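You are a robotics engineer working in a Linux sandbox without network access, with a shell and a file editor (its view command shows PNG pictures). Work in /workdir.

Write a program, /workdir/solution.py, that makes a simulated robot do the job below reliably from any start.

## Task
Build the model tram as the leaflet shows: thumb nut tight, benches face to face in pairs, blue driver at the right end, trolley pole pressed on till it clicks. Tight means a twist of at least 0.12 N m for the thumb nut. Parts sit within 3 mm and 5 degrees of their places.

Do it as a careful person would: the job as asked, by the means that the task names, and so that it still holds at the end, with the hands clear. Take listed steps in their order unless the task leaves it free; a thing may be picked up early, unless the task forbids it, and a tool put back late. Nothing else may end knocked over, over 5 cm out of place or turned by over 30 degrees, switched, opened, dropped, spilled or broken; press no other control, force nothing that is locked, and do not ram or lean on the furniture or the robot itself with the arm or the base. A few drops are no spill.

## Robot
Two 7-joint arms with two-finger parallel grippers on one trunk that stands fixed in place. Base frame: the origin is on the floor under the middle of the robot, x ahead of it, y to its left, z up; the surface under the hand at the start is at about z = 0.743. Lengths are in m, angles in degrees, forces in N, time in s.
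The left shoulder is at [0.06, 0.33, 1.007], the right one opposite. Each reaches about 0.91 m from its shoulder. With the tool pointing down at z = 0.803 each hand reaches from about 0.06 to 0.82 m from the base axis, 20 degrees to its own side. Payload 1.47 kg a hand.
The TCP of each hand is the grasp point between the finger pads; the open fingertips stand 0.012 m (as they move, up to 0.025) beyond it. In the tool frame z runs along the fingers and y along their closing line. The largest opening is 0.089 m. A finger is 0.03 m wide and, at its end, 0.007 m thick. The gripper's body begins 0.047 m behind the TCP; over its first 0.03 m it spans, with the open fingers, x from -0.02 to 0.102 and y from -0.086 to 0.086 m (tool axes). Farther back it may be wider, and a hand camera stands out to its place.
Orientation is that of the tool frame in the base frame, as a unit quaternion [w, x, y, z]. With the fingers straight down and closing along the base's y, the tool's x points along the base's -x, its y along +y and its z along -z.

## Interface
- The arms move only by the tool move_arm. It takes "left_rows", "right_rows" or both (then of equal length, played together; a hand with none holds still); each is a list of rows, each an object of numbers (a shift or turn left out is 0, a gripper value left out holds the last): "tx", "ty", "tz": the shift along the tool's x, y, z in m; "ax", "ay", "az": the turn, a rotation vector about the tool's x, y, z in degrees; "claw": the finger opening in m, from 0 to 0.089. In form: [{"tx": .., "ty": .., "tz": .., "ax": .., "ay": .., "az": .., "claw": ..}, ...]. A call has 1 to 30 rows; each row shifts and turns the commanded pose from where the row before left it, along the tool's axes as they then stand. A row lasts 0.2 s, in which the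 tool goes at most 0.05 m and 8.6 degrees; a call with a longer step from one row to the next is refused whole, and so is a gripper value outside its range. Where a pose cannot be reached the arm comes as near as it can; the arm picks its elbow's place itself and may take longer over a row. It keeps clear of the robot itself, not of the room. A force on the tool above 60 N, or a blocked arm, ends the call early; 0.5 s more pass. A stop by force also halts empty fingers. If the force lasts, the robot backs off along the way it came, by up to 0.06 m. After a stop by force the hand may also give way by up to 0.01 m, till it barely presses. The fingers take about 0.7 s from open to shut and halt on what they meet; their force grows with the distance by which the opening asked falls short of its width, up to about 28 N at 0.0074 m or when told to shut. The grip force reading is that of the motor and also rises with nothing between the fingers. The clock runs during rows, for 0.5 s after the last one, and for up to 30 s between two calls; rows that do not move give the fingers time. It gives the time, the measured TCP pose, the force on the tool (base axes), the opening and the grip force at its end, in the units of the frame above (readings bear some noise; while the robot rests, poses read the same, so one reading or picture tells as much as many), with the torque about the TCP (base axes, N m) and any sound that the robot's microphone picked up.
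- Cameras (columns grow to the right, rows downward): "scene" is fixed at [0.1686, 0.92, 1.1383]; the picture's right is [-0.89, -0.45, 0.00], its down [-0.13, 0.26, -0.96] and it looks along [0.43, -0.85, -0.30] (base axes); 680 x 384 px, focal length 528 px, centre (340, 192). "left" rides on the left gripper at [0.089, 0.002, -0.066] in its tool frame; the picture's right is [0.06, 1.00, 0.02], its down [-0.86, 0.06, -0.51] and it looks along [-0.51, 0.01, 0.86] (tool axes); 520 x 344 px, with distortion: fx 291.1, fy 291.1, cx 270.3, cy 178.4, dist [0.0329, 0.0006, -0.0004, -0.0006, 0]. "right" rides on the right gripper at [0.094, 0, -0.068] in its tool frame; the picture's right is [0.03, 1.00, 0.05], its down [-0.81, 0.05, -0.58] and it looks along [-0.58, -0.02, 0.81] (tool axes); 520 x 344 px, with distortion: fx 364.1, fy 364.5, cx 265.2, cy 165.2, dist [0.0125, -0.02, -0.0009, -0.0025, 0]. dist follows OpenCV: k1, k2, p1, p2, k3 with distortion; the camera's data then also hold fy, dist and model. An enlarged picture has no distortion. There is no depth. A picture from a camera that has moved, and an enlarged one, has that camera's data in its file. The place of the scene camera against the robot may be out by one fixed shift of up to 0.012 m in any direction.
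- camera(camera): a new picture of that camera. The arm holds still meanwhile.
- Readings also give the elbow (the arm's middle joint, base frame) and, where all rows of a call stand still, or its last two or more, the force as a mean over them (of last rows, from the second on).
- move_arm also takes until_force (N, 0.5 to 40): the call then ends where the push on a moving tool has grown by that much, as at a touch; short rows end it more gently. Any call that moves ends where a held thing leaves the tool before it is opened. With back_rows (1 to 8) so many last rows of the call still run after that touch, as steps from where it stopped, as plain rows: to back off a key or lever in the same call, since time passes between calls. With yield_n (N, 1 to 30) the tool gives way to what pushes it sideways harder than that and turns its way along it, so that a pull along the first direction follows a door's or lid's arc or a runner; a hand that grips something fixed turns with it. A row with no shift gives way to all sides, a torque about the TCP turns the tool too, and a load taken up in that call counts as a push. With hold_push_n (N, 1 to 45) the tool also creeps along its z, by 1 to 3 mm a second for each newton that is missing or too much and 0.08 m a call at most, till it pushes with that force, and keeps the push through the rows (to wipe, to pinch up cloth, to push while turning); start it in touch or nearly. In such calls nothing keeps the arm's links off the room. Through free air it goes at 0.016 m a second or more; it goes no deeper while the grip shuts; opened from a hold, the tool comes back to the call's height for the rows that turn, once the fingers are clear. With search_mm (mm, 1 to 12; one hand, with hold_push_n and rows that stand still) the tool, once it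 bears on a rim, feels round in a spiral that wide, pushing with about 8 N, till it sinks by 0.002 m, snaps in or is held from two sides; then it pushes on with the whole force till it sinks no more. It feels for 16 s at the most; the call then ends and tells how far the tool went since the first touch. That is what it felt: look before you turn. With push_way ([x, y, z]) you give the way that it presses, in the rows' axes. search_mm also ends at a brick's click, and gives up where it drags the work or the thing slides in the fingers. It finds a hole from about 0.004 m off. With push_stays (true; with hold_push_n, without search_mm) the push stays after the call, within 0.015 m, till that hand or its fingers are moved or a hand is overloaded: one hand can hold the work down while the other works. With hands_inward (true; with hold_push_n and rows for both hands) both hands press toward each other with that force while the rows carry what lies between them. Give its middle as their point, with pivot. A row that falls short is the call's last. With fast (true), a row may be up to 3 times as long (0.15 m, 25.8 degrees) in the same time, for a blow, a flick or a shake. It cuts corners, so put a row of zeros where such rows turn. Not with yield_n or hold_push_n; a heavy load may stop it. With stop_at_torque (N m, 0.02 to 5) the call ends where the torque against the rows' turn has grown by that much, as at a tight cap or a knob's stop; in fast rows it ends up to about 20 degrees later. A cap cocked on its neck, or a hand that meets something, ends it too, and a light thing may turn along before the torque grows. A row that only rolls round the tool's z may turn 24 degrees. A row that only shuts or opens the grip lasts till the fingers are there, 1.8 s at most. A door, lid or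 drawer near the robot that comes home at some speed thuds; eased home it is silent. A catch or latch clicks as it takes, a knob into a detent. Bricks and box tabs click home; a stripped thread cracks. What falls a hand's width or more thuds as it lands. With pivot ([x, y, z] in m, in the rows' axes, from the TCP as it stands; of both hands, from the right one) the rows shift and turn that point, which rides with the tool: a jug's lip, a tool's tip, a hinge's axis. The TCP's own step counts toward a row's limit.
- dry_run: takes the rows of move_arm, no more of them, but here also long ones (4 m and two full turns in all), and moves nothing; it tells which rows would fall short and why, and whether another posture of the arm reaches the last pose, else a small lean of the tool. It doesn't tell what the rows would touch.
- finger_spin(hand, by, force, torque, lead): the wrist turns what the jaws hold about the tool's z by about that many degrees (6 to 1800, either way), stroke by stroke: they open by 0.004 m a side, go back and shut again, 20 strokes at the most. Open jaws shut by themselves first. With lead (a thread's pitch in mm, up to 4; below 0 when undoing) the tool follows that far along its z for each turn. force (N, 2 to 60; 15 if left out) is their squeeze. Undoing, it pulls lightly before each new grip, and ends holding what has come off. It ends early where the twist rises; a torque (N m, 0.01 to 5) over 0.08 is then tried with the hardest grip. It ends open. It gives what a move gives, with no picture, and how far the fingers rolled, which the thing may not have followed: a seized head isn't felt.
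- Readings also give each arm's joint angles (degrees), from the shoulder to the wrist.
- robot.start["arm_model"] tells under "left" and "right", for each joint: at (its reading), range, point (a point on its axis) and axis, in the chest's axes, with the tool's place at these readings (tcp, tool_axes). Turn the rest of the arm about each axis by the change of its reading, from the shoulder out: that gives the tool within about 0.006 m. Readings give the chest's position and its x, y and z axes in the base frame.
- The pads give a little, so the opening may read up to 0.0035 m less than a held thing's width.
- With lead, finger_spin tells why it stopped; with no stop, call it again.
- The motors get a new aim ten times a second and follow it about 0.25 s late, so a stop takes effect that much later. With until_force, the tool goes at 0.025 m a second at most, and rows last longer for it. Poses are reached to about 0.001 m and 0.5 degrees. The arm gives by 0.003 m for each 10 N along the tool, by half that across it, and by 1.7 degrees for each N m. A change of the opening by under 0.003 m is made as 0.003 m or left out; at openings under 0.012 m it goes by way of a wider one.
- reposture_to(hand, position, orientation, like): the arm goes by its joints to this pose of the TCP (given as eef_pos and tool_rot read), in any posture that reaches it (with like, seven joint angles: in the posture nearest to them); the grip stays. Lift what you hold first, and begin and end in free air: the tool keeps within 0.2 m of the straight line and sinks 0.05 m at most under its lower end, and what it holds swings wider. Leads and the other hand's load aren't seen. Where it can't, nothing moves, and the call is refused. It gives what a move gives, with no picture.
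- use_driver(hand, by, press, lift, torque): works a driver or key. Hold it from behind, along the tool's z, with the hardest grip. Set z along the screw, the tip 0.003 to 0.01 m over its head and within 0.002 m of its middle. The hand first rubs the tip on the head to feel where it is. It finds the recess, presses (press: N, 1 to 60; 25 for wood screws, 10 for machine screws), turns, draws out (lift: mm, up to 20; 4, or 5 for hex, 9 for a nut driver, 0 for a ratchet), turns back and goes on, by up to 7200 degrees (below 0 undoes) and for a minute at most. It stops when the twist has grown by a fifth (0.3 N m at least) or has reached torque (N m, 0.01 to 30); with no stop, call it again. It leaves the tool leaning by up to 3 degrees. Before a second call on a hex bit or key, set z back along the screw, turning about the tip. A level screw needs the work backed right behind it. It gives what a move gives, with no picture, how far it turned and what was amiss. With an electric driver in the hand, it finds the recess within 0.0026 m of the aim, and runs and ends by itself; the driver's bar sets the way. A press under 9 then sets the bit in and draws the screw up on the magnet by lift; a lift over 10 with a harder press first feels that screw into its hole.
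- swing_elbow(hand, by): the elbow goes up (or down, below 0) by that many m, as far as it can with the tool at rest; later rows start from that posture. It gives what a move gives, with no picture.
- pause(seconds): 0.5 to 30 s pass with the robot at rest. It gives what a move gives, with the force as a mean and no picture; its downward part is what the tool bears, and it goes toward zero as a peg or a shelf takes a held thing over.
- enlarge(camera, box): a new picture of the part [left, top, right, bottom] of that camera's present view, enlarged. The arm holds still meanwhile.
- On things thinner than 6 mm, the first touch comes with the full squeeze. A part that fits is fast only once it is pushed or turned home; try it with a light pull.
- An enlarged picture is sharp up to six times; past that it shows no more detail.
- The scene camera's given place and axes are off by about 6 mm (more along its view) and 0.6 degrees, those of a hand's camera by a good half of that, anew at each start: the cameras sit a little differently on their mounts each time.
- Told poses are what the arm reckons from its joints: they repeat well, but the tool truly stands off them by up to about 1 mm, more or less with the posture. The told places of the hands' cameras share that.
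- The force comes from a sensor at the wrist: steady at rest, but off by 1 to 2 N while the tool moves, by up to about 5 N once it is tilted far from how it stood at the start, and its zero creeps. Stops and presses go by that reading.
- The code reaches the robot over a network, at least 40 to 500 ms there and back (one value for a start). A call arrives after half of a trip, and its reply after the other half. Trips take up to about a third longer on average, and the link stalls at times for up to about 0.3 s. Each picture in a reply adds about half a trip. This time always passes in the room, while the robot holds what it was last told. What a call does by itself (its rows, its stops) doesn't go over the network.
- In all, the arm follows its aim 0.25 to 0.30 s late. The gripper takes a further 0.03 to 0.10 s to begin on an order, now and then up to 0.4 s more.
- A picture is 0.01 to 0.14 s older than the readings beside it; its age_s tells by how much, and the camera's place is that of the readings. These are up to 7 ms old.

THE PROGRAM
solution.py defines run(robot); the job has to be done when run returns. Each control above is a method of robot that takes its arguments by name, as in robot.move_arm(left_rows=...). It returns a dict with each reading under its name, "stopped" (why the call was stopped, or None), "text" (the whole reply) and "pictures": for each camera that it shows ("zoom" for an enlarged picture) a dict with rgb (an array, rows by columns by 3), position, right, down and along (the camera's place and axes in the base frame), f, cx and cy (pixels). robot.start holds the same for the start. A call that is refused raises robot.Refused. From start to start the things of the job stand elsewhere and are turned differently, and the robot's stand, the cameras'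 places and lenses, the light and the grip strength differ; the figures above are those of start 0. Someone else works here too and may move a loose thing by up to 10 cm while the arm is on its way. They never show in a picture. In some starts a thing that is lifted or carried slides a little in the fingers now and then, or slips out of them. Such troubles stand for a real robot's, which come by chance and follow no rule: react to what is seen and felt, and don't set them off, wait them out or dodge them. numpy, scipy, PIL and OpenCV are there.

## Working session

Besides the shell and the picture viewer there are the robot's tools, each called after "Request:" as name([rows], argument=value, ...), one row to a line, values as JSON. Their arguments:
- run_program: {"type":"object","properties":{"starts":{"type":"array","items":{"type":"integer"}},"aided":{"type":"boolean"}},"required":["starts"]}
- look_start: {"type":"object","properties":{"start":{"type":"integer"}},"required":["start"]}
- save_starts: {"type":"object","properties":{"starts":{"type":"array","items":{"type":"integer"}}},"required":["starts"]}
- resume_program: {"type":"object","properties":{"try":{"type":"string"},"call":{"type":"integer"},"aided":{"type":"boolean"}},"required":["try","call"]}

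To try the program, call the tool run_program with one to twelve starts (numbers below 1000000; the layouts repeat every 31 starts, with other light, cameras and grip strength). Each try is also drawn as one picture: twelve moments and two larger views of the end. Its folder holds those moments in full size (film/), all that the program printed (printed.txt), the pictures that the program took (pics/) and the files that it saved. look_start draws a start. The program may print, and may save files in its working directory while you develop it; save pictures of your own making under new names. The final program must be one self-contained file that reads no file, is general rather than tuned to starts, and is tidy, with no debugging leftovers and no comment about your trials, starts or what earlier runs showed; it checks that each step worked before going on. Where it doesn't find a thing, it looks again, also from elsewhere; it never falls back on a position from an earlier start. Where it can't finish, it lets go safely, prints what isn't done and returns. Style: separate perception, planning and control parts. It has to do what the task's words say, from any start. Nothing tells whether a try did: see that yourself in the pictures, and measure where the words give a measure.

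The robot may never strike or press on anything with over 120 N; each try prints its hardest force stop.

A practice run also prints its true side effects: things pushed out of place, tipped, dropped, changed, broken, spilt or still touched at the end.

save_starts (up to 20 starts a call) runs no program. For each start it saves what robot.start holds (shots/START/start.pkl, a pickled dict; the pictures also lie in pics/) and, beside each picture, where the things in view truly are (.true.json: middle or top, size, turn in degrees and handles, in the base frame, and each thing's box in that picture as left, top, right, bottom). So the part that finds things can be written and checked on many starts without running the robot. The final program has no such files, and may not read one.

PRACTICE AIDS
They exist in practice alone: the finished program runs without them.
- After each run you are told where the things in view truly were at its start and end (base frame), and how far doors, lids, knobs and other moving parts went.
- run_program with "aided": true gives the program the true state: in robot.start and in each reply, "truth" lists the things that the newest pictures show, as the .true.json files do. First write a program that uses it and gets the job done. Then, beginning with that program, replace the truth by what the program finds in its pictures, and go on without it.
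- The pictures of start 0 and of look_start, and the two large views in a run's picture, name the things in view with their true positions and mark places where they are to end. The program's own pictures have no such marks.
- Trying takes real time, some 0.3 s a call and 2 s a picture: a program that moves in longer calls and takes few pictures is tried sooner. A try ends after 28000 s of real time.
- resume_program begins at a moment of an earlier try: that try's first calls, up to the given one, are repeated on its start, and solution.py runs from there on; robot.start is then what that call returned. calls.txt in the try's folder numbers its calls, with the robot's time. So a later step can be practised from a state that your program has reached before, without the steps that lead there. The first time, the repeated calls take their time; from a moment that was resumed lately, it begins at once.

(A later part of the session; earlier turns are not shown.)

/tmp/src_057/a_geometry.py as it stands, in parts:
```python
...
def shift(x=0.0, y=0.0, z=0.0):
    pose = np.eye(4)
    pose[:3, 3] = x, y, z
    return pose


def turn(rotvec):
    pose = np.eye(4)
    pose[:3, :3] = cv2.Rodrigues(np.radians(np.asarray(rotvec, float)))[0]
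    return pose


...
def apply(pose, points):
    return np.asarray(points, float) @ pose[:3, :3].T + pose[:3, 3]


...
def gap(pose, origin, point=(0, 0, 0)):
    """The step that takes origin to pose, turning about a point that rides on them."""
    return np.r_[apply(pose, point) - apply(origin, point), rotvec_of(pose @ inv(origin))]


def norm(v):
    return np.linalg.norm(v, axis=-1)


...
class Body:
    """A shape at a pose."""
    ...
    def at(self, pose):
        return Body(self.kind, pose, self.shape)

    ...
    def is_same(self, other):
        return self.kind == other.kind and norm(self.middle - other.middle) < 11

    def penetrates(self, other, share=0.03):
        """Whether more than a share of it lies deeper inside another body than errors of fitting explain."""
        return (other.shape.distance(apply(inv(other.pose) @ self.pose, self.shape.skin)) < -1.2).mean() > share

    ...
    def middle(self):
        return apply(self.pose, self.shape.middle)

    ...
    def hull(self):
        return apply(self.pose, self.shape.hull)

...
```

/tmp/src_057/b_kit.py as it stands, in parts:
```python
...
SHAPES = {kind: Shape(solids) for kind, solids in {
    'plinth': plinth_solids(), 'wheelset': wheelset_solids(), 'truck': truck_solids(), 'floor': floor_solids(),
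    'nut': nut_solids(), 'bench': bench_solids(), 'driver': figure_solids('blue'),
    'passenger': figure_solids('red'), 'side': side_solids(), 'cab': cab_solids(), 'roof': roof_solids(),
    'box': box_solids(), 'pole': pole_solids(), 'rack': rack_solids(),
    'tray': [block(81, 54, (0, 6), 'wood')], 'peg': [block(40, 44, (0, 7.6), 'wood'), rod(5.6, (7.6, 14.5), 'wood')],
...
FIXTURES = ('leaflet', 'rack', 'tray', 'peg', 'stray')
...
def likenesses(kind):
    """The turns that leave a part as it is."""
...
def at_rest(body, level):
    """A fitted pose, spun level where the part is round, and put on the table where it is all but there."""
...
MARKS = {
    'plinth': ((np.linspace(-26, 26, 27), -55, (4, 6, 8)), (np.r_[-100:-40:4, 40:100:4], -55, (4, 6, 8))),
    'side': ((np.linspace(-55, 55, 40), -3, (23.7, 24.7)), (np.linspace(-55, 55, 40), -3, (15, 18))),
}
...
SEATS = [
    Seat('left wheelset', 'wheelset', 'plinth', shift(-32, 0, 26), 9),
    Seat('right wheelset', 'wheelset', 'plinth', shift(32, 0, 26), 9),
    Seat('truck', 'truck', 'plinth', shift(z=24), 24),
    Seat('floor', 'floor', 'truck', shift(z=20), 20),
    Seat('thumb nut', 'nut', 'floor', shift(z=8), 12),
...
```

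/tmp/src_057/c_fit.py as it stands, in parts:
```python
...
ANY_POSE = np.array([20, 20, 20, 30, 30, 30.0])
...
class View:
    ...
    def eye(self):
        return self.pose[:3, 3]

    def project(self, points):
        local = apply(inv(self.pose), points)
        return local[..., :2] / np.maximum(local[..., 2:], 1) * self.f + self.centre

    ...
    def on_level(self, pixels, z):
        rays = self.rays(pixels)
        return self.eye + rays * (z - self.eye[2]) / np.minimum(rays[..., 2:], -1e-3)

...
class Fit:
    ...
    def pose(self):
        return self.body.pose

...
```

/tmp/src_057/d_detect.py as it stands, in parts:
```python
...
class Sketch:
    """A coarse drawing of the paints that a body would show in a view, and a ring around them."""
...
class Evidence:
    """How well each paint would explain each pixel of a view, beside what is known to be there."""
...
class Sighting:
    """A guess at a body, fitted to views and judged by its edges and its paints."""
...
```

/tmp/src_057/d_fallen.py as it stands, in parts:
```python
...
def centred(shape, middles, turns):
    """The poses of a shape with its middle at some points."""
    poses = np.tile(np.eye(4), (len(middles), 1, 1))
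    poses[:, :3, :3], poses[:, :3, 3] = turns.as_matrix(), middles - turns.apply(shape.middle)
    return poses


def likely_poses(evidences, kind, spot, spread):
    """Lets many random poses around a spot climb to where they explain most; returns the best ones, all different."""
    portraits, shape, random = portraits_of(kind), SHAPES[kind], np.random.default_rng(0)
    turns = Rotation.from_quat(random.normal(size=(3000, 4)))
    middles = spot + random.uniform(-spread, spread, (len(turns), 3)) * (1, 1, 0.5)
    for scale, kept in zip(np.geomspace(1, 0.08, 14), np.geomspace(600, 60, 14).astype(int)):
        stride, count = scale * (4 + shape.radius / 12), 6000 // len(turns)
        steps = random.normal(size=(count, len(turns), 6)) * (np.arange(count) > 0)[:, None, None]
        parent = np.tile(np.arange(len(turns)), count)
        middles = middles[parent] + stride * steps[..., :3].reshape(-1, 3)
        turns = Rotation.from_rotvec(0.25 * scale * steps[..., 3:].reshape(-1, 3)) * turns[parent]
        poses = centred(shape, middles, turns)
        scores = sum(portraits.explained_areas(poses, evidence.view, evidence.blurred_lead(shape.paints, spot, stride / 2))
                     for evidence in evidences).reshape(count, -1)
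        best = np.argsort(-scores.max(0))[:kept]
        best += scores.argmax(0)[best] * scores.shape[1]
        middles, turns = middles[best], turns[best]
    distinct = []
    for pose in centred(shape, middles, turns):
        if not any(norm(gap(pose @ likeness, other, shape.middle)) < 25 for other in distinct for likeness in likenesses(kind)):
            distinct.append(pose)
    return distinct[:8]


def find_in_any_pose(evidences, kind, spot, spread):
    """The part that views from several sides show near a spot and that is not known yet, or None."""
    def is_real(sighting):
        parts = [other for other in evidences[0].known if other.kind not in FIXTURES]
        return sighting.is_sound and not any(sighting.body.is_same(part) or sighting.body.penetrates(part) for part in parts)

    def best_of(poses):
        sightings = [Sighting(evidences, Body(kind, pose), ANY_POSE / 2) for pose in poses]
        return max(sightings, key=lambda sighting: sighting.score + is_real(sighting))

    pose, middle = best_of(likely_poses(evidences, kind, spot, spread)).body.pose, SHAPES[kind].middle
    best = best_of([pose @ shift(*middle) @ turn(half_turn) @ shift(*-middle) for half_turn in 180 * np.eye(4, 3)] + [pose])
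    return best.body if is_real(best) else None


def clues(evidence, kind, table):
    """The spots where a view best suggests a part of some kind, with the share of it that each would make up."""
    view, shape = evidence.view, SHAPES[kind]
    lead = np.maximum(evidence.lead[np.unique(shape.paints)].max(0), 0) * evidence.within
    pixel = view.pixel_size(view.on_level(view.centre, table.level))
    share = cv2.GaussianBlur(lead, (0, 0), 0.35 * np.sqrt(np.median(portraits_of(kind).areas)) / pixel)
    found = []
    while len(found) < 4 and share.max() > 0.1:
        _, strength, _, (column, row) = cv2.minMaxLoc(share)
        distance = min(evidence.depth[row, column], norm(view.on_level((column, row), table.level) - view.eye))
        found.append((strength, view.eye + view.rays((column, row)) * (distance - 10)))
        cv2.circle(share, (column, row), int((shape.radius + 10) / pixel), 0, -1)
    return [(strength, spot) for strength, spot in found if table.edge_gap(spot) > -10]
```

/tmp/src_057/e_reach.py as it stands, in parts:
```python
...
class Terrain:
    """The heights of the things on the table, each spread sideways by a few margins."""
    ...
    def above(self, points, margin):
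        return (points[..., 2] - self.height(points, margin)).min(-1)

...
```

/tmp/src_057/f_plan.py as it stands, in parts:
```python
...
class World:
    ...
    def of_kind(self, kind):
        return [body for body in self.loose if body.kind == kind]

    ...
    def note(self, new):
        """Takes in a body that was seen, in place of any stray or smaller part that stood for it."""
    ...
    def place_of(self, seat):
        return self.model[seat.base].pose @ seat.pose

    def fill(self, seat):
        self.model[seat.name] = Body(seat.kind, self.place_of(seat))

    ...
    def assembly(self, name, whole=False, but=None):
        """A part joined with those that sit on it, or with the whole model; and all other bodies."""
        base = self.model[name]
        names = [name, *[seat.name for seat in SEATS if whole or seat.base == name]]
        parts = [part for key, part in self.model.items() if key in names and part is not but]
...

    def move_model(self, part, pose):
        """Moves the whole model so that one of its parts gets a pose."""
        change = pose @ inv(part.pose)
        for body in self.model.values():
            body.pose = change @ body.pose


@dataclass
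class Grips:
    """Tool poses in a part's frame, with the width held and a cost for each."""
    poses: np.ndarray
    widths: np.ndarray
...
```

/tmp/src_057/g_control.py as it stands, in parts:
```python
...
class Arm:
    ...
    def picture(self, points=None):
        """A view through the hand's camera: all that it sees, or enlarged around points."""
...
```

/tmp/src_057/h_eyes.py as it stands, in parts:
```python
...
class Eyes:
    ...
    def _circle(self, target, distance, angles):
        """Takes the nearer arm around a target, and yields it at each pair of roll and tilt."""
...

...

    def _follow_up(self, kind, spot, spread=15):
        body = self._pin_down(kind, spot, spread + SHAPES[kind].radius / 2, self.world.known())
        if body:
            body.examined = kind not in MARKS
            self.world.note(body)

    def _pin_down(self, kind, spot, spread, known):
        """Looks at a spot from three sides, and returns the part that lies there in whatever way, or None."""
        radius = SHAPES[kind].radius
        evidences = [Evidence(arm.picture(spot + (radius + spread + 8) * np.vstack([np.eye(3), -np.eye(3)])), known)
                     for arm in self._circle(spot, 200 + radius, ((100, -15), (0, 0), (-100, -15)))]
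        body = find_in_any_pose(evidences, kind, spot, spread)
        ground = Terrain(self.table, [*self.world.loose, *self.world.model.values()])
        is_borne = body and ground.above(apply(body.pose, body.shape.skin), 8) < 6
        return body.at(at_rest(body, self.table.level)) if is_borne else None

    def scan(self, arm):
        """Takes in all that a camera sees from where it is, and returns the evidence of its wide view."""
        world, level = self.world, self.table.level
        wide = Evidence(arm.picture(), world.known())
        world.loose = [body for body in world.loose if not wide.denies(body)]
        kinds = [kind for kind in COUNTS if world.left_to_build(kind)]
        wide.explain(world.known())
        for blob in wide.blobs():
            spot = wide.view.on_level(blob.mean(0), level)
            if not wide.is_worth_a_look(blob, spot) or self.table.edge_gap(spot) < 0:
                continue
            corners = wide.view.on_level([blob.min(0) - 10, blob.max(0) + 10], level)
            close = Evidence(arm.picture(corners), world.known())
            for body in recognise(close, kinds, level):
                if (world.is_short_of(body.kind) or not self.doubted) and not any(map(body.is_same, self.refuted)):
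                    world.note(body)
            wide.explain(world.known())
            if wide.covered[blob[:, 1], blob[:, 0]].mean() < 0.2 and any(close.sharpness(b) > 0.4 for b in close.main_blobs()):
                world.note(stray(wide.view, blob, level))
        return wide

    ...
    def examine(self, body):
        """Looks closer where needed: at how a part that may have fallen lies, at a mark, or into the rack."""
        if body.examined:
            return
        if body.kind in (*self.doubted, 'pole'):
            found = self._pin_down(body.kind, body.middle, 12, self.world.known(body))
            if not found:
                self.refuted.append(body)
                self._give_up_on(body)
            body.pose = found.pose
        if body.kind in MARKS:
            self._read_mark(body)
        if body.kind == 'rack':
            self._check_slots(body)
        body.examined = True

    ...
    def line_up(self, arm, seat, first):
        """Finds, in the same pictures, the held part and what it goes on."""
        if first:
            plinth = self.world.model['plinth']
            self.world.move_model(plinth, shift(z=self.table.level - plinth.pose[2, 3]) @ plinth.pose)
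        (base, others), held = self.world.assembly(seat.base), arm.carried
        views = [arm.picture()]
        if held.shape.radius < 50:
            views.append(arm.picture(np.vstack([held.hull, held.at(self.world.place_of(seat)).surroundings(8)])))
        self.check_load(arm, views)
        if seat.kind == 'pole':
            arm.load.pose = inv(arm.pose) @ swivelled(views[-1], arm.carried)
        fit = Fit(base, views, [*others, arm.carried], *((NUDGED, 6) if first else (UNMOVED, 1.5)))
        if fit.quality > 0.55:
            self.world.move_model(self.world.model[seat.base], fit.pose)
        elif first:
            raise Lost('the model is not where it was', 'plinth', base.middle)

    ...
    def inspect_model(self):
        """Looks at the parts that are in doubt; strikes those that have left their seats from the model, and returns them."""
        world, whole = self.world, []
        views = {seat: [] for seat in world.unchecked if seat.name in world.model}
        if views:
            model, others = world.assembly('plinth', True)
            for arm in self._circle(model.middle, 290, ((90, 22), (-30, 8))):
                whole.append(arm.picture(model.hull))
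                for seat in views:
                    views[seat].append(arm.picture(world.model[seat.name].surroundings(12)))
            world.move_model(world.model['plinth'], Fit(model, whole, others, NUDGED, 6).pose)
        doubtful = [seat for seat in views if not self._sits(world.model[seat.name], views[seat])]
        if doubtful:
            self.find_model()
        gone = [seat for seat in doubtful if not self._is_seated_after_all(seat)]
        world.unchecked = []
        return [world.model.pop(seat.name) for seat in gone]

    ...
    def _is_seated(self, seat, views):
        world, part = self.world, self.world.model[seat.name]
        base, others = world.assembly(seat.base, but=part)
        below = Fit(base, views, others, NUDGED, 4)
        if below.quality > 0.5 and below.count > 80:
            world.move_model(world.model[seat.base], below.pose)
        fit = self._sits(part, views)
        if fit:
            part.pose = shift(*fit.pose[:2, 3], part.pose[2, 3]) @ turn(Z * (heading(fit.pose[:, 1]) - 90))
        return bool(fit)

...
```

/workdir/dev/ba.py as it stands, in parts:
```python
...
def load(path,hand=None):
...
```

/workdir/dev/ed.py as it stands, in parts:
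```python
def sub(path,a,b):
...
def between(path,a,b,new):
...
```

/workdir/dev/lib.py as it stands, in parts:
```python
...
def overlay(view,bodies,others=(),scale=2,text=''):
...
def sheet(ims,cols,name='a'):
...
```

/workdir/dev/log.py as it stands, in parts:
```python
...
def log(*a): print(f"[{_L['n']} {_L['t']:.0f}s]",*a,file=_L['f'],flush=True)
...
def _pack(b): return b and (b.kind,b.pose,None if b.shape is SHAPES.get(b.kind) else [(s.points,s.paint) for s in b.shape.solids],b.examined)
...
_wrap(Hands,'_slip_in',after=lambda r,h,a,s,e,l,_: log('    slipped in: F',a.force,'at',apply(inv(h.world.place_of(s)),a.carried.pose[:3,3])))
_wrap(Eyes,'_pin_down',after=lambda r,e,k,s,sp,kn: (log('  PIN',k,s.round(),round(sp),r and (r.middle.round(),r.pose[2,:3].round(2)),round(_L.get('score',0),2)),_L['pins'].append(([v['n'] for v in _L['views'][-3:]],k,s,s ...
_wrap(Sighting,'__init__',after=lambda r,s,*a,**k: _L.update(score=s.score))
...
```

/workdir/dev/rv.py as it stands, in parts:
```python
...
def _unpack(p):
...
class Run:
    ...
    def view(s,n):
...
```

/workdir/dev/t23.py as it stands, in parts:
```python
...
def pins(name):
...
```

```bash
cd /workdir/dev && sed -n 150,226p ../src/b_kit.py; grep -n "def penetrates" -B8 -A10 ../src/*.py | cut -d- -f3-; cat > t47.py <<'E'
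from rv import *
from rv import _unpack
R=Run(sys.argv[1]); pins=pickle.load(open(R.dir+'/pins.pkl','rb')); ns,kind,spot,spread,known,res=pins[int(sys.argv[2])]
known=[_unpack(k) for k in known]; ev=[Evidence(R.view(n),known) for n in ns]; print(ns,kind,spot,spread)
for p in likely_poses(ev,kind,spot,spread):
    s=Sighting(ev,Body(kind,p),ANY_POSE/2); print(Body(kind,p).middle.round(),p[2,:3].round(2),'->',s.body.middle.round(),s.body.pose[2,:3].round(2),round(s.fit.quality,2),round(s.paints,2),round(s.shown,2),[o.kind for o in known if s.body.penetrates(o) and o.kind not in FIXTURES])
b=find_in_any_pose(ev,kind,spot,spread); print(b and (b.middle,b.pose[2,:3]))
sheet([overlay(e.view,[b] if b else [],scale=1) for e in ev],3)
E
python3 t47.py 057_start141 0; python3 t47.py 057_start148 0
```

```text
    'full rack': [stocked_rack(*ways) for ways in itertools.product((0, 180), repeat=2)],
    'rack': [stocked_rack(*ways) for ways in itertools.product((0, 180, None), repeat=2) if None in ways],
    **{kind: [scaled(SHAPES[kind], scale) for scale in (0.88, 0.94, 1, 1.06, 1.12)] for kind in ('tray', 'peg')},
}
COUNTS = {'plinth': 1, 'floor': 1, 'roof': 1, 'side': 2, 'rack': 1, 'full rack': 1, 'truck': 1, 'tray': 1, 'cab': 2,
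          'peg': 1, 'wheelset': 2, 'pole': 1, 'bench': 4, 'box': 2, 'nut': 1, 'driver': 1, 'passenger': 1}
FIXTURES = ('leaflet', 'rack', 'tray', 'peg', 'stray')
FIGURES = ('driver', 'passenger')
ROUND = ('nut', *FIGURES)
ONE_WAY = ('bench', 'side', 'cab', 'pole')
SQUAT = ('nut', 'bench', 'box')

# The directions of a fallen part that may point up, in the order of how hard it is to right the part from there.
LYING_UPS = {
    'truck': [Y, unit(0.24 * Y - Z)], 'floor': [-Z], 'roof': [unit(0.59 * Y - Z)], 'nut': [X, -Z], 'driver': [X],
    'passenger': [X], 'bench': [-X, Y, -Y, X], 'cab': [X, -X, Y, -Y, -Z], 'box': [Y, X, -Z],
    'side': [unit(Y - 0.04 * Z), unit(-Y - 0.08 * Z)],
    'pole': [*[unit(np.array([0.17, end, 0.02])) for end in ENDS], unit(-0.45 * X - 0.89 * Z)],
}


def usual_ups(kind):
    """The directions of a thing that point up while it rests in its usual way."""
    return LYING_UPS[kind][:2] if kind == 'pole' else [Z]


def faces(kind):
    return [Z, *LYING_UPS.get(kind, ())]


def resting(kind, up, yaw, spot):
    """The pose of a thing that rests with its middle over a spot."""
    shape, pose = SHAPES[kind], turn(Z * yaw) @ turn(swing(up, Z))
    return shift(*(spot - np.r_[apply(pose, shape.middle)[:2], apply(pose, shape.hull)[:, 2].min()])) @ pose


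def likenesses(kind):
    """The turns that leave a part as it is."""
    if kind in ROUND:
        return [turn(Z * angle) for angle in range(0, 360, 30)]
    if kind == 'wheelset':
        return [turn(Z * end) @ turn(Y * roll) for end in (0, 180) for roll in range(0, 360, 15)]
    return [np.eye(4)] if kind in ONE_WAY else [np.eye(4), turn(Z * 180)]


def releases(kind, up):
    """The poses, against one at rest, in which a part may be let go, with their costs; squat parts tip home."""
    rest, found = resting(kind, up, 0, np.zeros(3)), {}
    tilts = [20 * end * axis for end in ENDS for axis in (X, Y) if kind in SQUAT]
    for tilt, likeness in itertools.product([np.zeros(3), *tilts], likenesses(kind)):
        pose = turn(tilt) @ rest @ likeness
        pose = shift(z=-Body(kind, pose).hull[:, 2].min()) @ pose
        found.setdefault(tuple(pose[2, :3].round(2)), (norm(tilt) / 4, inv(rest) @ pose))
    return list(found.values())


def at_rest(body, level):
    """A fitted pose, spun level where the part is round, and put on the table where it is all but there."""
    pose, shape = body.pose, body.shape
    if body.kind in ROUND and (body.kind in FIGURES or abs(pose[2, 2]) < 0.9):
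        pose = pose @ turn(Z * heading(pose[2]))
    if body.kind == 'wheelset':
        pose = pose @ turn(Y * heading(pose[2, [2, 0]]))
    if apply(pose, shape.hull)[:, 2].min() > level + 2.5:
        return pose
    if pose[2, 2] > 0 and norm(pose[2, :2]) * shape.radius < 1.5:
        pose = nudge(pose, np.r_[0, 0, 0, swing(pose[:3, 2], Z)], body.middle)
    return shift(z=level - apply(pose, shape.hull)[:, 2].min()) @ pose


def sits_at(body, place):
    """Whether a part is well within the allowed distance and angle of a place."""
    miss = gap(inv(place) @ body.pose, np.eye(4), body.shape.middle)
    counted = (1, 1, 0) if body.kind in ROUND else (1, 0, 1) if body.kind == 'wheelset' else (1, 1, 1)
    return norm(miss[:3]) < 2.5 and norm(miss[3:] * counted) < 4


    def members(self):
        if isinstance(self.shape, Assembly):
            return [member.at(self.pose @ member.pose) for member in self.shape.members]
        return [self]

    def is_same(self, other):
        return self.kind == other.kind and norm(self.middle - other.middle) < 11

../src/a_geometry.py:235:    def penetrates(self, other, share=0.03):
        """Whether more than a share of it lies deeper inside another body than errors of fitting explain."""
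        return (other.shape.distance(apply(inv(other.pose) @ self.pose, self.shape.skin)) < -1.2).mean() > share

    @property
    def middle(self):
        return apply(self.pose, self.shape.middle)

    @property
    def hull(self):
        return apply(self.pose, self.shape.hull)
[268, 272, 277] truck [605.12 104.86 813.5 ] 45.45488466568212
[612. 102. 757.] [ 0.12 -0.11 -0.99] -> [616. 103. 759.] [ 0.13 -0.17 -0.98] 0.41 0.87 0.66 ['plinth']
[612. 102. 770.] [ 0.03 -0.15  0.99] -> [612. 106. 772.] [ 0.03 -0.32  0.95] 0.54 0.91 0.91 ['plinth']
[611. 106. 767.] [ 0.09 -0.28 -0.96] -> [612. 105. 767.] [ 0.   -0.29 -0.96] 0.47 0.9 0.8 []
[616. 105. 770.] [-0.14 -0.71  0.68] -> [622. 106. 773.] [-0.19 -0.69  0.7 ] 0.35 0.9 0.99 ['plinth']
[616. 101. 770.] [-0.26  0.73 -0.63] -> [619. 103. 771.] [-0.2   0.73 -0.66] 0.34 0.89 0.97 ['plinth']
[618. 104. 763.] [-0.05  0.43  0.9 ] -> [622. 105. 758.] [-0.    0.44  0.9 ] 0.5 0.88 0.86 ['plinth']
[615. 100. 758.] [ 0.01 -0.66 -0.75] -> [614.  98. 761.] [ 0.02 -0.46 -0.89] 0.49 0.89 0.68 ['plinth']
[612.  97. 760.] [-0.05  0.67  0.74] -> [612.  97. 766.] [-0.06  0.58  0.81] 0.42 0.9 0.83 ['plinth']
(array([612.44, 104.89, 766.91]), array([-0.  ,  0.28, -0.96]))
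[181, 185, 189] plinth [749.85  14.79 762.65] 12
[758.   2. 684.] [ 0.23  0.14 -0.96] -> [763.   3. 679.] [ 0.14  0.1  -0.99] 0.68 0.62 1.0 []
[766.  16. 684.] [-0.21  0.23 -0.95] -> [768.   6. 674.] [-0.17  0.24 -0.96] 0.68 0.61 1.0 []
[758.  20. 711.] [ 0.07 -0.2  -0.98] -> [756.  13. 701.] [-0.   -0.22 -0.97] 0.82 0.75 1.0 []
[774.  15. 690.] [ 0.2  -0.6  -0.78] -> [781.   9. 683.] [ 0.14 -0.63 -0.76] 0.57 0.61 1.0 []
[754.  29. 696.] [ 0.24  0.15 -0.96] -> [754.  23. 700.] [ 0.24  0.21 -0.95] 0.68 0.68 1.0 []
[766. -10. 692.] [-0.36 -0.61 -0.7 ] -> [774. -13. 685.] [-0.35 -0.61 -0.71] 0.52 0.57 1.0 []
[784.   1. 664.] [-0.39 -0.6  -0.7 ] -> [785.  -4. 675.] [-0.4  -0.64 -0.66] 0.58 0.58 1.0 []
[782.  13. 689.] [-0.18 -0.67 -0.72] -> [788.   9. 677.] [-0.18 -0.65 -0.74] 0.6 0.6 1.0 []
(array([756.  ,  12.59, 700.62]), array([-0.  , -0.22, -0.97]))
```

View /workdir/dev/v/a.png

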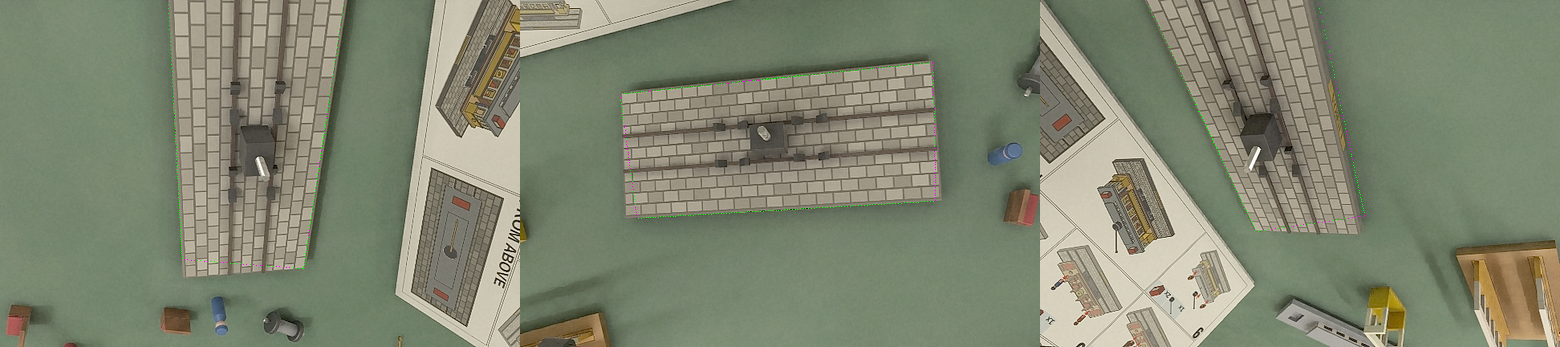

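```bash
cd /workdir/dev && cat > /tmp/e.py <<'E'
from ed import *
sub('d_fallen.py','''def likely_poses(evidences, kind, spot, spread):
    """Lets many random poses around a spot climb to where they explain most; returns the best ones, all different."""''','''def likely_poses(evidences, kind, spot, spread, level):
    """Lets many random poses above the table climb to where they explain most; returns the best ones, all different."""''')
sub('d_fallen.py','''        poses = centred(shape, middles, turns)
        scores =''','''        middles[:, 2] = np.maximum(middles[:, 2], level - 2 - (turns.as_matrix()[:, 2] @ (shape.hull - shape.middle).T).min(1))
        poses = centred(shape, middles, turns)
        scores =''')
between('d_fallen.py','def find_in_any_pose(','def clues(','''def find_in_any_pose(evidences, kind, guessed, level):
    """The part, not known yet, that views from several sides show near one of some guessed poses; or None."""
    def is_real(sighting):
        body, parts = sighting.body, [other for other in evidences[0].known if other.kind not in FIXTURES]
        has_room = body.hull[:, 2].min() > level - 4 and not any(body.is_same(part) or body.penetrates(part) for part in parts)
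        return sighting.is_sound and has_room

    def best_of(poses):
        sightings = [Sighting(evidences, Body(kind, pose), ANY_POSE / 2) for pose in poses]
        return max(sightings, key=lambda sighting: sighting.score + is_real(sighting))

    pose, middle = best_of(guessed).body.pose, SHAPES[kind].middle
    best = best_of([pose @ shift(*middle) @ turn(half_turn) @ shift(*-middle) for half_turn in 180 * np.eye(4, 3)] + [pose])
    return best.body if is_real(best) else None


''')
E
cat ed.py; python3 - < /tmp/e.py; sed -n 62,82p ../src/d_fallen.py; grep -n "assembly(" ../src/*.py; python3 - <<'E'
import glob,pickle,collections
c=collections.Counter()
for f in sorted(glob.glob('/workdir/runs/*/pins.pkl')):
    for p in pickle.load(open(f,'rb')): c[p[1],p[5] is not None]+=1
print(sorted(c.items()),sum(c.values()))
E
```

```text
def sub(path,a,b):
    path='/workdir/src/'+path if '/' not in path else path
    s=open(path).read(); assert s.count(a)==1,(path,s.count(a),a); open(path,'w').write(s.replace(a,b))
def between(path,a,b,new):
    path='/workdir/src/'+path if '/' not in path else path
    s=open(path).read(); i=s.index(a); j=s.index(b,i) if b else len(s); open(path,'w').write(s[:i]+new+s[j:])
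        middles, turns = middles[best], turns[best]
    distinct = []
    for pose in centred(shape, middles, turns):
        if not any(norm(gap(pose @ likeness, other, shape.middle)) < 25 for other in distinct for likeness in likenesses(kind)):
            distinct.append(pose)
    return distinct[:8]


def find_in_any_pose(evidences, kind, guessed, level):
    """The part, not known yet, that views from several sides show near one of some guessed poses; or None."""
    def is_real(sighting):
        body, parts = sighting.body, [other for other in evidences[0].known if other.kind not in FIXTURES]
        has_room = body.hull[:, 2].min() > level - 4 and not any(body.is_same(part) or body.penetrates(part) for part in parts)
        return sighting.is_sound and has_room

    def best_of(poses):
        sightings = [Sighting(evidences, Body(kind, pose), ANY_POSE / 2) for pose in poses]
        return max(sightings, key=lambda sighting: sighting.score + is_real(sighting))

    pose, middle = best_of(guessed).body.pose, SHAPES[kind].middle
    best = best_of([pose @ shift(*middle) @ turn(half_turn) @ shift(*-middle) for half_turn in 180 * np.eye(4, 3)] + [pose])
../src/f_plan.py:89:    def assembly(self, name, whole=False, but=None):
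../src/h_eyes.py:221:        model, others = self.world.assembly('plinth', True)
../src/h_eyes.py:244:        (base, others), held = self.world.assembly(seat.base), arm.carried
../src/h_eyes.py:292:            model, others = world.assembly('plinth', True)
../src/h_eyes.py:312:        base, others = world.assembly(seat.base, but=part)
[(('bench', False), 19), (('bench', True), 64), (('box', False), 2), (('box', True), 20), (('cab', False), 18), (('cab', True), 19), (('driver', False), 4), (('driver', True), 22), (('floor', True), 25), (('nut', True), 18), (('passenger', False), 4), (('passenger', True), 16), (('plinth', True), 40), (('pole', False), 30), (('pole', True), 86), (('roof', False), 65), (('roof', True), 10), (('side', False), 14), (('side', True), 50), (('truck', True), 17), (('wheelset', False), 63), (('wheelset', True), 27)] 633
```

```bash
cd /workdir/dev && cat > /tmp/e.py <<'E'
from ed import *
sub('d_fallen.py','''        body, parts = sighting.body, [other for other in evidences[0].known if other.kind not in FIXTURES]
        has_room = body.hull[:, 2].min() > level - 4 and not any(body.is_same(part) or body.penetrates(part) for part in parts)
        return sighting.is_sound and has_room
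''','''        body, parts = sighting.body, [other for other in evidences[0].known if other.kind not in FIXTURES]
        has_room = not any(body.is_same(part) or body.penetrates(part) for part in parts)
        return sighting.is_sound and has_room and body.hull[:, 2].min() > level - 5
''')
between('h_eyes.py','    def _follow_up(','    def scan(','''    def _follow_up(self, kind, spot, spread=15):
        body = self._pin_down(kind, spot, spread + SHAPES[kind].radius / 2)
        if body:
            body.examined = kind not in MARKS
            self.world.note(body)

    def _pin_down(self, kind, spot, spread, supposed=None):
        """Looks at a spot from three sides, and returns the part that lies there in whatever way, or None."""
        world, level, radius = self.world, self.table.level, SHAPES[kind].radius
        around = spot + (radius + spread + 8) * np.vstack([np.eye(3), -np.eye(3)])
        evidences = [Evidence(arm.picture(around), world.known(supposed))
                     for arm in self._circle(spot, 200 + radius, ((100, -15), (0, 0), (-100, -15)))]
        guessed = likely_poses(evidences, kind, spot, spread, level) + ([supposed.pose] if supposed else [])
        guessed += [place for place in world.free_places(kind) if norm(place[:2, 3] - spot[:2]) < spread + 10]
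        body = find_in_any_pose(evidences, kind, guessed, level)
        ground = Terrain(self.table, [*world.loose, *world.model.values()])
        is_borne = body and ground.above(apply(body.pose, body.shape.skin), 8) < 6
        return body.at(at_rest(body, level)) if is_borne else None

''')
sub('h_eyes.py','self._pin_down(body.kind, body.middle, 12, self.world.known(body))','self._pin_down(body.kind, body.middle, 12, body)')
sub('f_plan.py','''    def fill(self, seat):''','''    def free_places(self, kind):
        return [self.place_of(seat) for seat in SEATS
                if seat.kind == kind and seat.name not in self.model and seat.base in self.model]

    def fill(self, seat):''')
sub('f_plan.py','''        for body in self.model.values():
            body.pose = change @ body.pose
''','''        for body in self.model.values():
            body.pose = change @ body.pose

    def ground_model(self):
        """Puts the model back on the table's top, so that errors in height do not add up from one fit to the next."""
        plinth = self.model['plinth']
        self.move_model(plinth, shift(z=self.table.level - plinth.pose[2, 3]) @ plinth.pose)
''')
sub('h_eyes.py','''            plinth = self.world.model['plinth']
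            self.world.move_model(plinth, shift(z=self.table.level - plinth.pose[2, 3]) @ plinth.pose)
''','''            self.world.ground_model()
''')
sub('h_eyes.py','''        model, others = self.world.assembly('plinth', True)
        for arm in self._circle(model.middle, 420''','''        self.world.ground_model()
        model, others = self.world.assembly('plinth', True)
        for arm in self._circle(model.middle, 420''')
sub('h_eyes.py','''        if views:
            model, others''','''        if views:
            world.ground_model()
            model, others''')
sub('h_eyes.py','''        world, part = self.world, self.world.model[seat.name]
        base, others''','''        world, part = self.world, self.world.model[seat.name]
        world.ground_model()
        base, others''')
sub('/workdir/dev/log.py',"after=lambda r,e,k,s,sp,kn: (log","after=lambda r,e,k,s,sp,kn=None: (log")
sub('/workdir/dev/log.py',"[_pack(b) for b in kn]","[_pack(b) for b in e.world.known(kn)]")
E
python3 - < /tmp/e.py; cat lib.py | head -20; cat > t48.py <<'E'
# replay recorded pins with the current code
from rv import *
from rv import _unpack
import random
jobs=[]
for d in sorted(glob.glob('/workdir/runs/*/pins.pkl')):
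    name=d.split('/')[-2]
    for i,p in enumerate(pickle.load(open(d,'rb'))): jobs.append((name,i,p))
random.seed(int(sys.argv[1])); kinds=sys.argv[2].split(','); n=int(sys.argv[3]); sel=[]
for k in kinds:
    js=[j for j in jobs if j[2][1]==k and j[2][5] is not None]; random.shuffle(js); sel+=js[:n]
if 'truck' in kinds: sel+=[j for j in jobs if j[0]=='057_start141' and j[1]==0]
for name,i,(ns,kind,spot,spread,known,res) in sel:
    try: R=Run(name); vs=[R.view(n) for n in ns]
    except Exception as e: continue
    known=[_unpack(k) for k in known]; ev=[Evidence(v,known) for v in vs]; w=vs[-1].world; level=w.table.level; res=_unpack(res)
    g=likely_poses(ev,kind,spot,spread,level)+[p for p in w.free_places(kind) if norm(p[:2,3]-spot[:2])<spread+10]
    if spread==12: g+=[b.pose for b in w.of_kind(kind) if norm(b.middle-spot)<1]
    b=find_in_any_pose(ev,kind,g,level); b=b and b.at(at_rest(b,level))
    d=b and min(norm(gap(b.pose@l,res.pose,b.shape.middle)) for l in likenesses(kind))
    tr=[(np.round(1000*np.array(o['centre'])),o['tilt']) for o in vs[-1].truth if kind in o['name'] and norm(1000*np.array(o['centre'])-res.middle)<40]
    print(name,i,kind,'same' if d is not None and d<6 else ('DIFF',d and round(d),b and (b.middle.round(),b.pose[2,:3].round(2)),res.middle.round(),res.pose[2,:3].round(2),tr),flush=True)
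E
(python3 t48.py 0 truck,plinth,roof,floor,side 7 > /tmp/a.txt 2>&1 &) ; timeout 560 python3 t48.py 0 bench,box,cab,driver,nut,pole,wheelset 5 2>&1 | sed 's/array//g'; cat /tmp/a.txt | sed 's/array//g'
```

```text
import sys, pickle, glob, time, os
np_files=os.environ.get('SRC')
def _load(files):
    for f in files: exec(compile(open(f).read(),f,'exec'),globals())
if os.path.exists('/workdir/src/b_kit.py') and not os.environ.get('M0'): _load(sorted(glob.glob('/workdir/src/*.py')))
else: _load(['/workdir/src/a_geometry.py','/workdir/dev/models0.py','/workdir/src/c_fit.py'])
np.set_printoptions(precision=2,suppress=True,linewidth=200)
def campose(pic):
    P=np.eye(4); U,_,Vt=np.linalg.svd(np.array([pic['right'],pic['down'],pic['along']]).T); P[:3,:3]=U@Vt; P[:3,3]=np.array(pic['position'])*1000; return P
def overlay(view,bodies,others=(),scale=2,text=''):
    im=(255*(view.rgb[...,::-1]/255.)**.6).astype('u1'); im=cv2.resize(im,None,fx=scale,fy=scale,interpolation=cv2.INTER_CUBIC)
    for b in bodies:
        fing=view.fingers; view.fingers=[f for f in fing if f is not b]
        t=Trace(view,b,[o for o in [*bodies,*others] if o is not b],1.3); view.fingers=fing
        if not len(t.points): continue
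        s=t.support(b.pose)
        for p,q in zip(t.pixels,s):
            x,y=np.rint((p+.5)*scale-.5).astype(int); im[y:y+1+(scale>1),x:x+1+(scale>1)]=(0,255,0) if q>.5 else (255,0,255)
    cv2.putText(im,text,(3,12),0,0.45,(0,255,255),1)
    return im
045_start29 3 bench same
045_start29 2 bench same
045_start28 3 bench same
046_start103 2 bench same
046_start106 8 bench same
045_start24 10 box same
039_start37 0 box same
046_start103 6 box same
043_start15 8 box same
057_start147 4 box same
051_start127 1 cab same
051_start132 4 cab ('DIFF', 96, (([541., -79., 806.]), ([-0.01, -0.  ,  1.  ])), ([539., -70., 797.]), ([0.53, 0.72, 0.45]), [(([541., -78., 806.]), 0)])
046_start101 9 cab same
051_start129 6 cab same
046_start101 11 cab same
045_start22 4 driver same
043_start17 3 driver same
043_start15 4 driver same
043_start15 3 driver same
043_start16 4 driver same
046_start20 9 nut same
046_start29 1 nut same
045_start25 4 nut same
046_start101 4 nut same
046_start107 23 nut same
051_start130 1 pole same
051_start135 5 pole same
057_start144 3 pole same
051_start136 8 pole same
057_start138 0 pole same
051_start133 0 wheelset same
045_start23 0 wheelset same
046_start20 0 wheelset same
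046_start103 0 wheelset same
057_start140 2 wheelset same
043_start16 0 truck same
046_start29 0 truck same
043_start17 0 truck same
057_start141 0 truck ('DIFF', 166, (([605., 106., 777.]), ([0.  , 0.02, 1.  ])), ([612., 105., 767.]), ([-0.  ,  0.28, -0.96]), [(([605., 105., 776.]), 0)])
046_start110 0 truck ('DIFF', 10, (([512., 174., 757.]), ([-0.  ,  0.16,  0.99])), ([513., 174., 760.]), ([-0.  , -0.31,  0.95]), [(([512., 174., 760.]), 18)])
043_start15 1 truck same
046_start109 1 truck same
057_start148 9 plinth ('DIFF', 179, (([750.,  14., 763.]), ([-0.,  0.,  1.])), ([749.,  15., 763.]), ([ 0.01,  0.02, -1.  ]), [(([748.,  15., 763.]), 0)])
057_start148 30 plinth ('DIFF', 180, (([750.,  14., 764.]), ([-0.  ,  0.01,  1.  ])), ([750.,  15., 763.]), ([ 0.01,  0.02, -1.  ]), [(([748.,  15., 763.]), 0)])
057_start148 26 plinth ('DIFF', 179, (([750.,  14., 764.]), ([-0.  ,  0.01,  1.  ])), ([749.,  15., 763.]), ([-0.01, -0.03, -1.  ]), [(([748.,  15., 763.]), 0)])
057_start148 33 plinth ('DIFF', 175, (([750.,  14., 763.]), ([-0.,  0.,  1.])), ([753.,  14., 763.]), ([-0.01, -0.08, -1.  ]), [(([748.,  15., 763.]), 0)])
057_start148 29 plinth ('DIFF', 167, (([750.,  14., 763.]), ([-0.  ,  0.01,  1.  ])), ([758.,  19., 762.]), ([-0.  , -0.22, -0.98]), [(([748.,  15., 763.]), 0)])
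057_start148 15 plinth ('DIFF', 179, (([750.,  14., 764.]), ([-0.  ,  0.01,  1.  ])), ([750.,  15., 763.]), ([ 0.02, -0.01, -1.  ]), [(([748.,  15., 763.]), 0)])
057_start148 19 plinth ('DIFF', 175, (([750.,  14., 763.]), ([-0.,  0.,  1.])), ([753.,  14., 763.]), ([-0.01, -0.1 , -1.  ]), [(([748.,  15., 763.]), 0)])
051_start29 0 roof same
045_start25 8 roof same
051_start29 1 roof same
057_start143 0 roof same
051_start29 4 roof same
051_start29 2 roof same
045_start23 6 roof same
046_start104 3 floor same
046_start104 2 floor same
045_start28 1 floor same
045_start24 1 floor same
050_start104 0 floor same
046_start20 6 floor same
```

```bash
cd /workdir/dev && cat > t49.py <<'E'
from rv import *
for name in ('057_start141','057_start137','057_start140','057_start143'):
    R=Run(name); ns=[n for n,m in R.meta.items() if m['tag']=='inspect_model']; out={}
    for n in ns:
        v=R.view(n); w=v.world
        if name.endswith('141'):
            for b in w.of_kind('truck'): b.pose=w.place_of(SEATS[2])
        c=v.on_level(v.size/2,w.model['plinth'].pose[2,3]+60)
        k,part=min(w.model.items(),key=lambda kv:norm(v.project(kv[1].middle)-v.size/2))
        out.setdefault(k,[]).append(round(Sketch(v,part,w.known(part)).inside.sum()/Sketch(v,part).inside.sum(),2))
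    print(name,{k:[float(x) for x in v] for k,v in out.items()})
E
python3 t49.py; cd ..; python3 dev/sl.py 057 | grep -v "plinth is not where" | cut -c1-900 | grep -v "^ pin |.*L:plint-mv0$" | grep -v "^ pin$" | head -70
```

```text
057_start141 {'plinth': [0.77, 0.78], 'left wheelset': [0.0, 0.01], 'right wheelset': [0.0, 0.01]}
057_start137 {'truck': [0.01, 0.01, 0.0, 0.0], 'bench 1': [1.0, 0.97], 'bench 2': [1.0, 0.96], 'bench 3': [0.99, 0.97], 'bench 4': [1.0, 0.97], 'driver': [0.96, 0.95], 'passenger': [0.92, 0.94], 'near side': [0.95, 0.93], 'far side': [0.96, 1.0], 'right cab': [0.95, 0.95], 'left cab': [0.94, 0.94], 'roof': [0.87, 0.86], 'right destination box': [0.96, 0.94], 'left destination box': [0.95, 0.96], 'trolley pole': [1.0, 1.0]}
057_start140 {'plinth': [0.94, 0.94], 'left wheelset': [1.0, 0.99], 'bench 2': [1.0, 1.0, 0.9, 0.0], 'bench 1': [1.0, 0.9], 'bench 3': [1.0, 0.89], 'bench 4': [1.0, 1.0, 0.92], 'driver': [0.95, 0.83, 0.0], 'passenger': [0.94, 0.97], 'near side': [0.99, 0.98], 'far side': [1.0, 0.94], 'left cab': [0.94, 0.97], 'thumb nut': [0.98, 0.0], 'right cab': [0.9], 'truck': [0.0], 'left destination box': [0.95, 0.98], 'trolley pole': [1.0, 1.0], 'roof': [0.85], 'right destination box': [0.9]}
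057_start143 {'plinth': [0.39, 0.38, 0.3], 'bench 1': [1.0, 0.96, 1.0, 1.0, 0.94], 'bench 2': [1.0, 0.96, 1.0, 0.94], 'bench 3': [0.99, 0.98, 0.99, 0.97, 0.0], 'bench 4': [0.98, 0.99, 0.98, 0.97], 'driver': [0.95, 0.99, 0.95, 0.99], 'passenger': [0.98, 0.98, 0.79, 0.98, 0.8, 0.0], 'near side': [0.98, 0.95, 0.99, 0.96], 'far side': [1.0, 1.0, 1.0, 0.99], 'right cab': [0.94, 0.98, 0.95, 0.98], 'truck': [0.01, 0.01, 0.0], 'left cab': [0.89, 0.89], 'right destination box': [0.94, 0.98], 'trolley pole': [1.0, 1.0], 'thumb nut': [0.0], 'left destination box': [0.86]}
057_start137  |200 R:drive-mv0 |217 L:plint-mv0 |237 L:wheel |262 R:wheel-mv0 |284 R:wheel |308 L:truck |334 L:floor |355 R:nut 6 p14 6 sk-0.05 |447 L:bench
  [464] SETBACK the model is not where it was 1
 pin |501 L:bench |526 R:bench
  [534] SETBACK the bench is not where it was 1
 pin |554 R:bench |580 L:bench |608 L:bench |632 R:drive |662 R:passe |700 L:side |722 L:side |745 R:cab |775 R:cab-mv0 |792 R:cab {I 10} |845 L:roof |872 R:box |903 R:box pin |942 R:pole-mv9 |959 R:pole-hand sw0.2 sw0.2 3 sw-1.7 snap p1 {SECOND LOOK right destination box True} {I 4}
  [1055] END real 1879 cpu 163 elbow -0.5109 MB 430

057_start138  |166 L:wheel |191 L:wheel |214 L:truck |235 L:floor |259 L:nut 7 p14 7 sk-0.45 |348 R:bench |376 R:bench |402 R:bench |427 L:bench |456 L:drive |480 L:passe |515 L:side |540 L:side |563 R:cab-mv15 |583 L:cab |611 R:cab-mv15 |634 R:cab {I 10} |696 L:roof-mv0 |714 L:roof |737 R:box-mv0 |759 L:box |788 R:box pin |830 R:pole-mv23 pin |862 R:pole-mv8 |882 R:pole-hand sw-0.2 sw-0.1 6 6 6 6 5 sw-0.0 6 7 7 6 3 sw1.9 snap p12 p1 {I 4}
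  [1002] END real 1748 cpu 147 elbow -0.4872 MB 391

057_start139  |163 R:box-mv0 |179 R:plint-mv0 |196 L:wheel |223 R:wheel |252 L:truck |277 L:floor |302 R:nut 7 p14 7 sk0.12 |392 R:bench |419 R:bench |445 R:bench |470 R:bench-mv0 |487 R:bench |514 R:drive |540 L:passe |576 L:side |600 L:side |623 R:cab |652 R:cab {I 10} |706 L:roof-mv0 |728 L:roof |752 R:box |781 R:box pin |820 R:pole-ROUGH pin |851 R:pole-hand sw0.6 sw-0.2 3 sw-0.1 p12 snap p20 p1 {I 4}
  [936] END real 1778 cpu 146 elbow -0.5131 MB 450

057_start140  |167 L:plint-mv0
 pin pin |204 L:plint-mv1 |221 L:wheel |245 L:wheel SLIP lost pin {I 1} |287 L:wheel |311 L:truck |332 L:floor |355 L:nut 6 p14 6 sk-0.68 |441 L:bench |470 R:bench |497 R:bench |522 R:bench-mv0 |540 L:bench |569 L:drive |593 L:passe |627 L:side |652 L:side |675 L:cab |700 R:cab {I 10} |763 L:roof-mv15 |780 L:roof |803 L:box |827 R:box-mv15 |847 R:box pin |888 R:pole-hand sw-0.1 sw0.2 6 6 6 6 6 sw-0.2 6 6 6 6 2 sw1.2 p12 snap p20 p1 {I 4}
  [1011] END real 1919 cpu 144 elbow -0.4029 MB 442

057_start141  |157 L:wheel |183 R:wheel |212 L:truck 26 26 {SECOND LOOK truck False}
  [258] SETBACK the truck does not sit in its place 1
 pin {SECOND LOOK left wheelset False} {SECOND LOOK right wheelset False} {I 2 ['wheelset', 'wheelset']} pin- pin- pin- pin- pin- pin- pin- pin- pin- pin- pin- pin- pin- pin- pin- pin-
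  [617] SETBACK no wheelset can be found 1
 pin- pin- pin- pin- pin- pin- pin-
  [780] SETBACK no wheelset can be found 1
 pin- pin- pin- pin- pin- pin-
  [956] END real 1303 cpu 258 elbow -0.4319 MB 439

057_start142  |156 R:floor-mv0 |174 L:plint-mv30 |193 R:wheel |221 R:wheel-mv15 pin |250 R:wheel |278 L:truck |303 R:floor |328 R:nut 6 p14 6 sk0.22 |425 L:bench
  [431] SETBACK the left arm fell short 1
 pin |453 L:bench |481 R:bench |509 R:bench |535 R:bench-mv0 |551 R:bench |577 R:drive |603 R:passe |647 L:side |672 L:side |697 R:cab |726 R:cab-mv45 |745 R:cab {I 10} |797 L:roof |822 R:box |851 L:box pin |896 R:pole-mv9 |913 R:pole-hand sw-0.9 sw-0.2 3 sw0.2 snap p12 p1 {I 4}
  [995] END real 1740 cpu 157 elbow -0.467 MB 421

057_start143  |159 L:box-mv0 |176 L:plint-mv0 |194 L:wheel |218 R:wheel-mv0 |238 R:wheel |263 L:truck-mv0 |284 L:truck {SECOND LOOK truck True} |317 L:floor |338 R:nut 6 p14 6 sk-2.82 sk-1.13 sk-0.49 |449 L:bench |476 L:bench |502 L:bench |529 R:bench |560 R:drive |588 L:passe |624 L:side |648 L:side |671 L:cab |697 L:cab {I 10} |750 L:roof-mv0 |767 L:roof SLIP lost {I 10} pin |830 L:roof |853 L:box |881 R:box-mv0 |904 L:box pin |949 R:pole sw0.2 sw0.3 6 6 5 7 7 sw-0.0 3 sw0.6 p12 p20 snap p28 p1 {I 4}
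  [1040] END real 1826 cpu 144 elbow -0.407 MB 395

057_start144  |199 L:plint-mv0 |216 L:plint-mv0 |233 L:wheel |259 R:wheel |288 L:truck |312 L:floor |335 R:nut
  [343] SETBACK the nut lies a little differently 1
 |343 R:nut 12 12 12 12 6 p14 6 sk-1.95 sk-0.77 sk-0.54 |467 L:bench |498 L:bench |522 R:bench-mv0 |541 R:bench
  [546] SETBACK the bench is not where it was 1
 pin |575 R:bench-mv0 |591 R:bench |616 R:bench-mv3 pin |644 R:bench |668 R:drive |694 L:passe |733 L:side |758 L:side |781 L:cab |806 R:cab-mv0 |828 L:cab {I 10} |885 L:roof |909 R:box |937 L:box pin |1001 R:pole-mv48 pin |1034 L:pole sw-0.5 sw-0.2 3 sw0.7 snap p12 p1 {I 4}
  [1096] END real 1890 cpu 192 elbow -0.441 MB 438

057_start145  |167 L:truck-mv0 |187 R:plint-mv0 |207 R:wheel |233 L:wheel-mv0 |254 L:wheel |278 L:truck |300 L:floor-mv0 |318 L:floor |340 R:nut 6 p14 6 sk-0.08 |430 R:bench |459 L:bench |488 R:bench |517 R:bench |543 L:drive |573 R:passe |621 L:side |646 L:side |669 L:cab |695 L:cab {I 10} |749 L:roof-mv15 |765 L:roof |787 L:box |812 R:box pin |858 R:pole-mv31 |875 R:pole-hand sw-0.1 sw-0.2 3 sw-1.5 snap p12 p1 {I 4}
  [963] END real 1603 cpu 124 elbow -0.4111 MB 428

057_start146  |156 R:wheel |180 R:wheel-mv0 |199 R:wheel |224 L:truck |248 L:floor 19 20 |277 R:nut 6 p14 6 sk0.33 |377 L:bench |405 R:bench |432 R:bench |457 L:bench |487 R:drive |515 R:passe |553 L:side |575 L:side |597 R:cab 3 10 4 {RIM right cab [0.01 0.01 -0.82]} |636 R:cab-mv0 |652 R:cab {I 10} |707 L:roof-mv15 |727 L:roof |750 R:box |780 R:box-mv15 |797 L:box pin |841 R:pole-mv19 |857 R:pole-hand sw-1.4 sw-0.1 7 3 sw0.7 snap p12 p1 {I 4}
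  [948] END real 1574 cpu 128 elbow -0.4119 MB 442

057_start147  |156 L:plint-mv0 |174 L:wheel |200 R:wheel |230 L:truck |259 L:floor |280 R:nut 6 p14 6 sk-0.00 |372 L:bench |400 L:bench |424 R:bench |455 R:bench-mv0 |471 R:bench |498 R:drive |524 R:passe thud lost pin |564 R:passe-mv0 |583 R:passe-mv60 thud lost pin |623 R:passe-mv0 |642 R:passe-mv60 pin |674 R:passe |710 L:side
  [723] SETBACK the left arm fell short 1
 pin |762 L:side |785 L:side |809 L:cab |835 R:cab {I 10} |894 L:roof-mv0 |916 L:roof |937 L:box |963 R:box-mv15 SLIP lost pin |1007 R:box-mv61 thud pin |1042 R:box-mv16 pin |1073 R:box pin |1112 R:pole-hand sw-0.6 sw0.2 3 sw-0.4 snap p12 p1 {I 4}
  [1210] END real 2055 cpu 214 elbow -0.411 MB 461

057_start148  |152 L:cab-mv0 |169 L:plint-mv0
  [924] END real 1573 cpu 453 elbow -0.4091 MB 410
```

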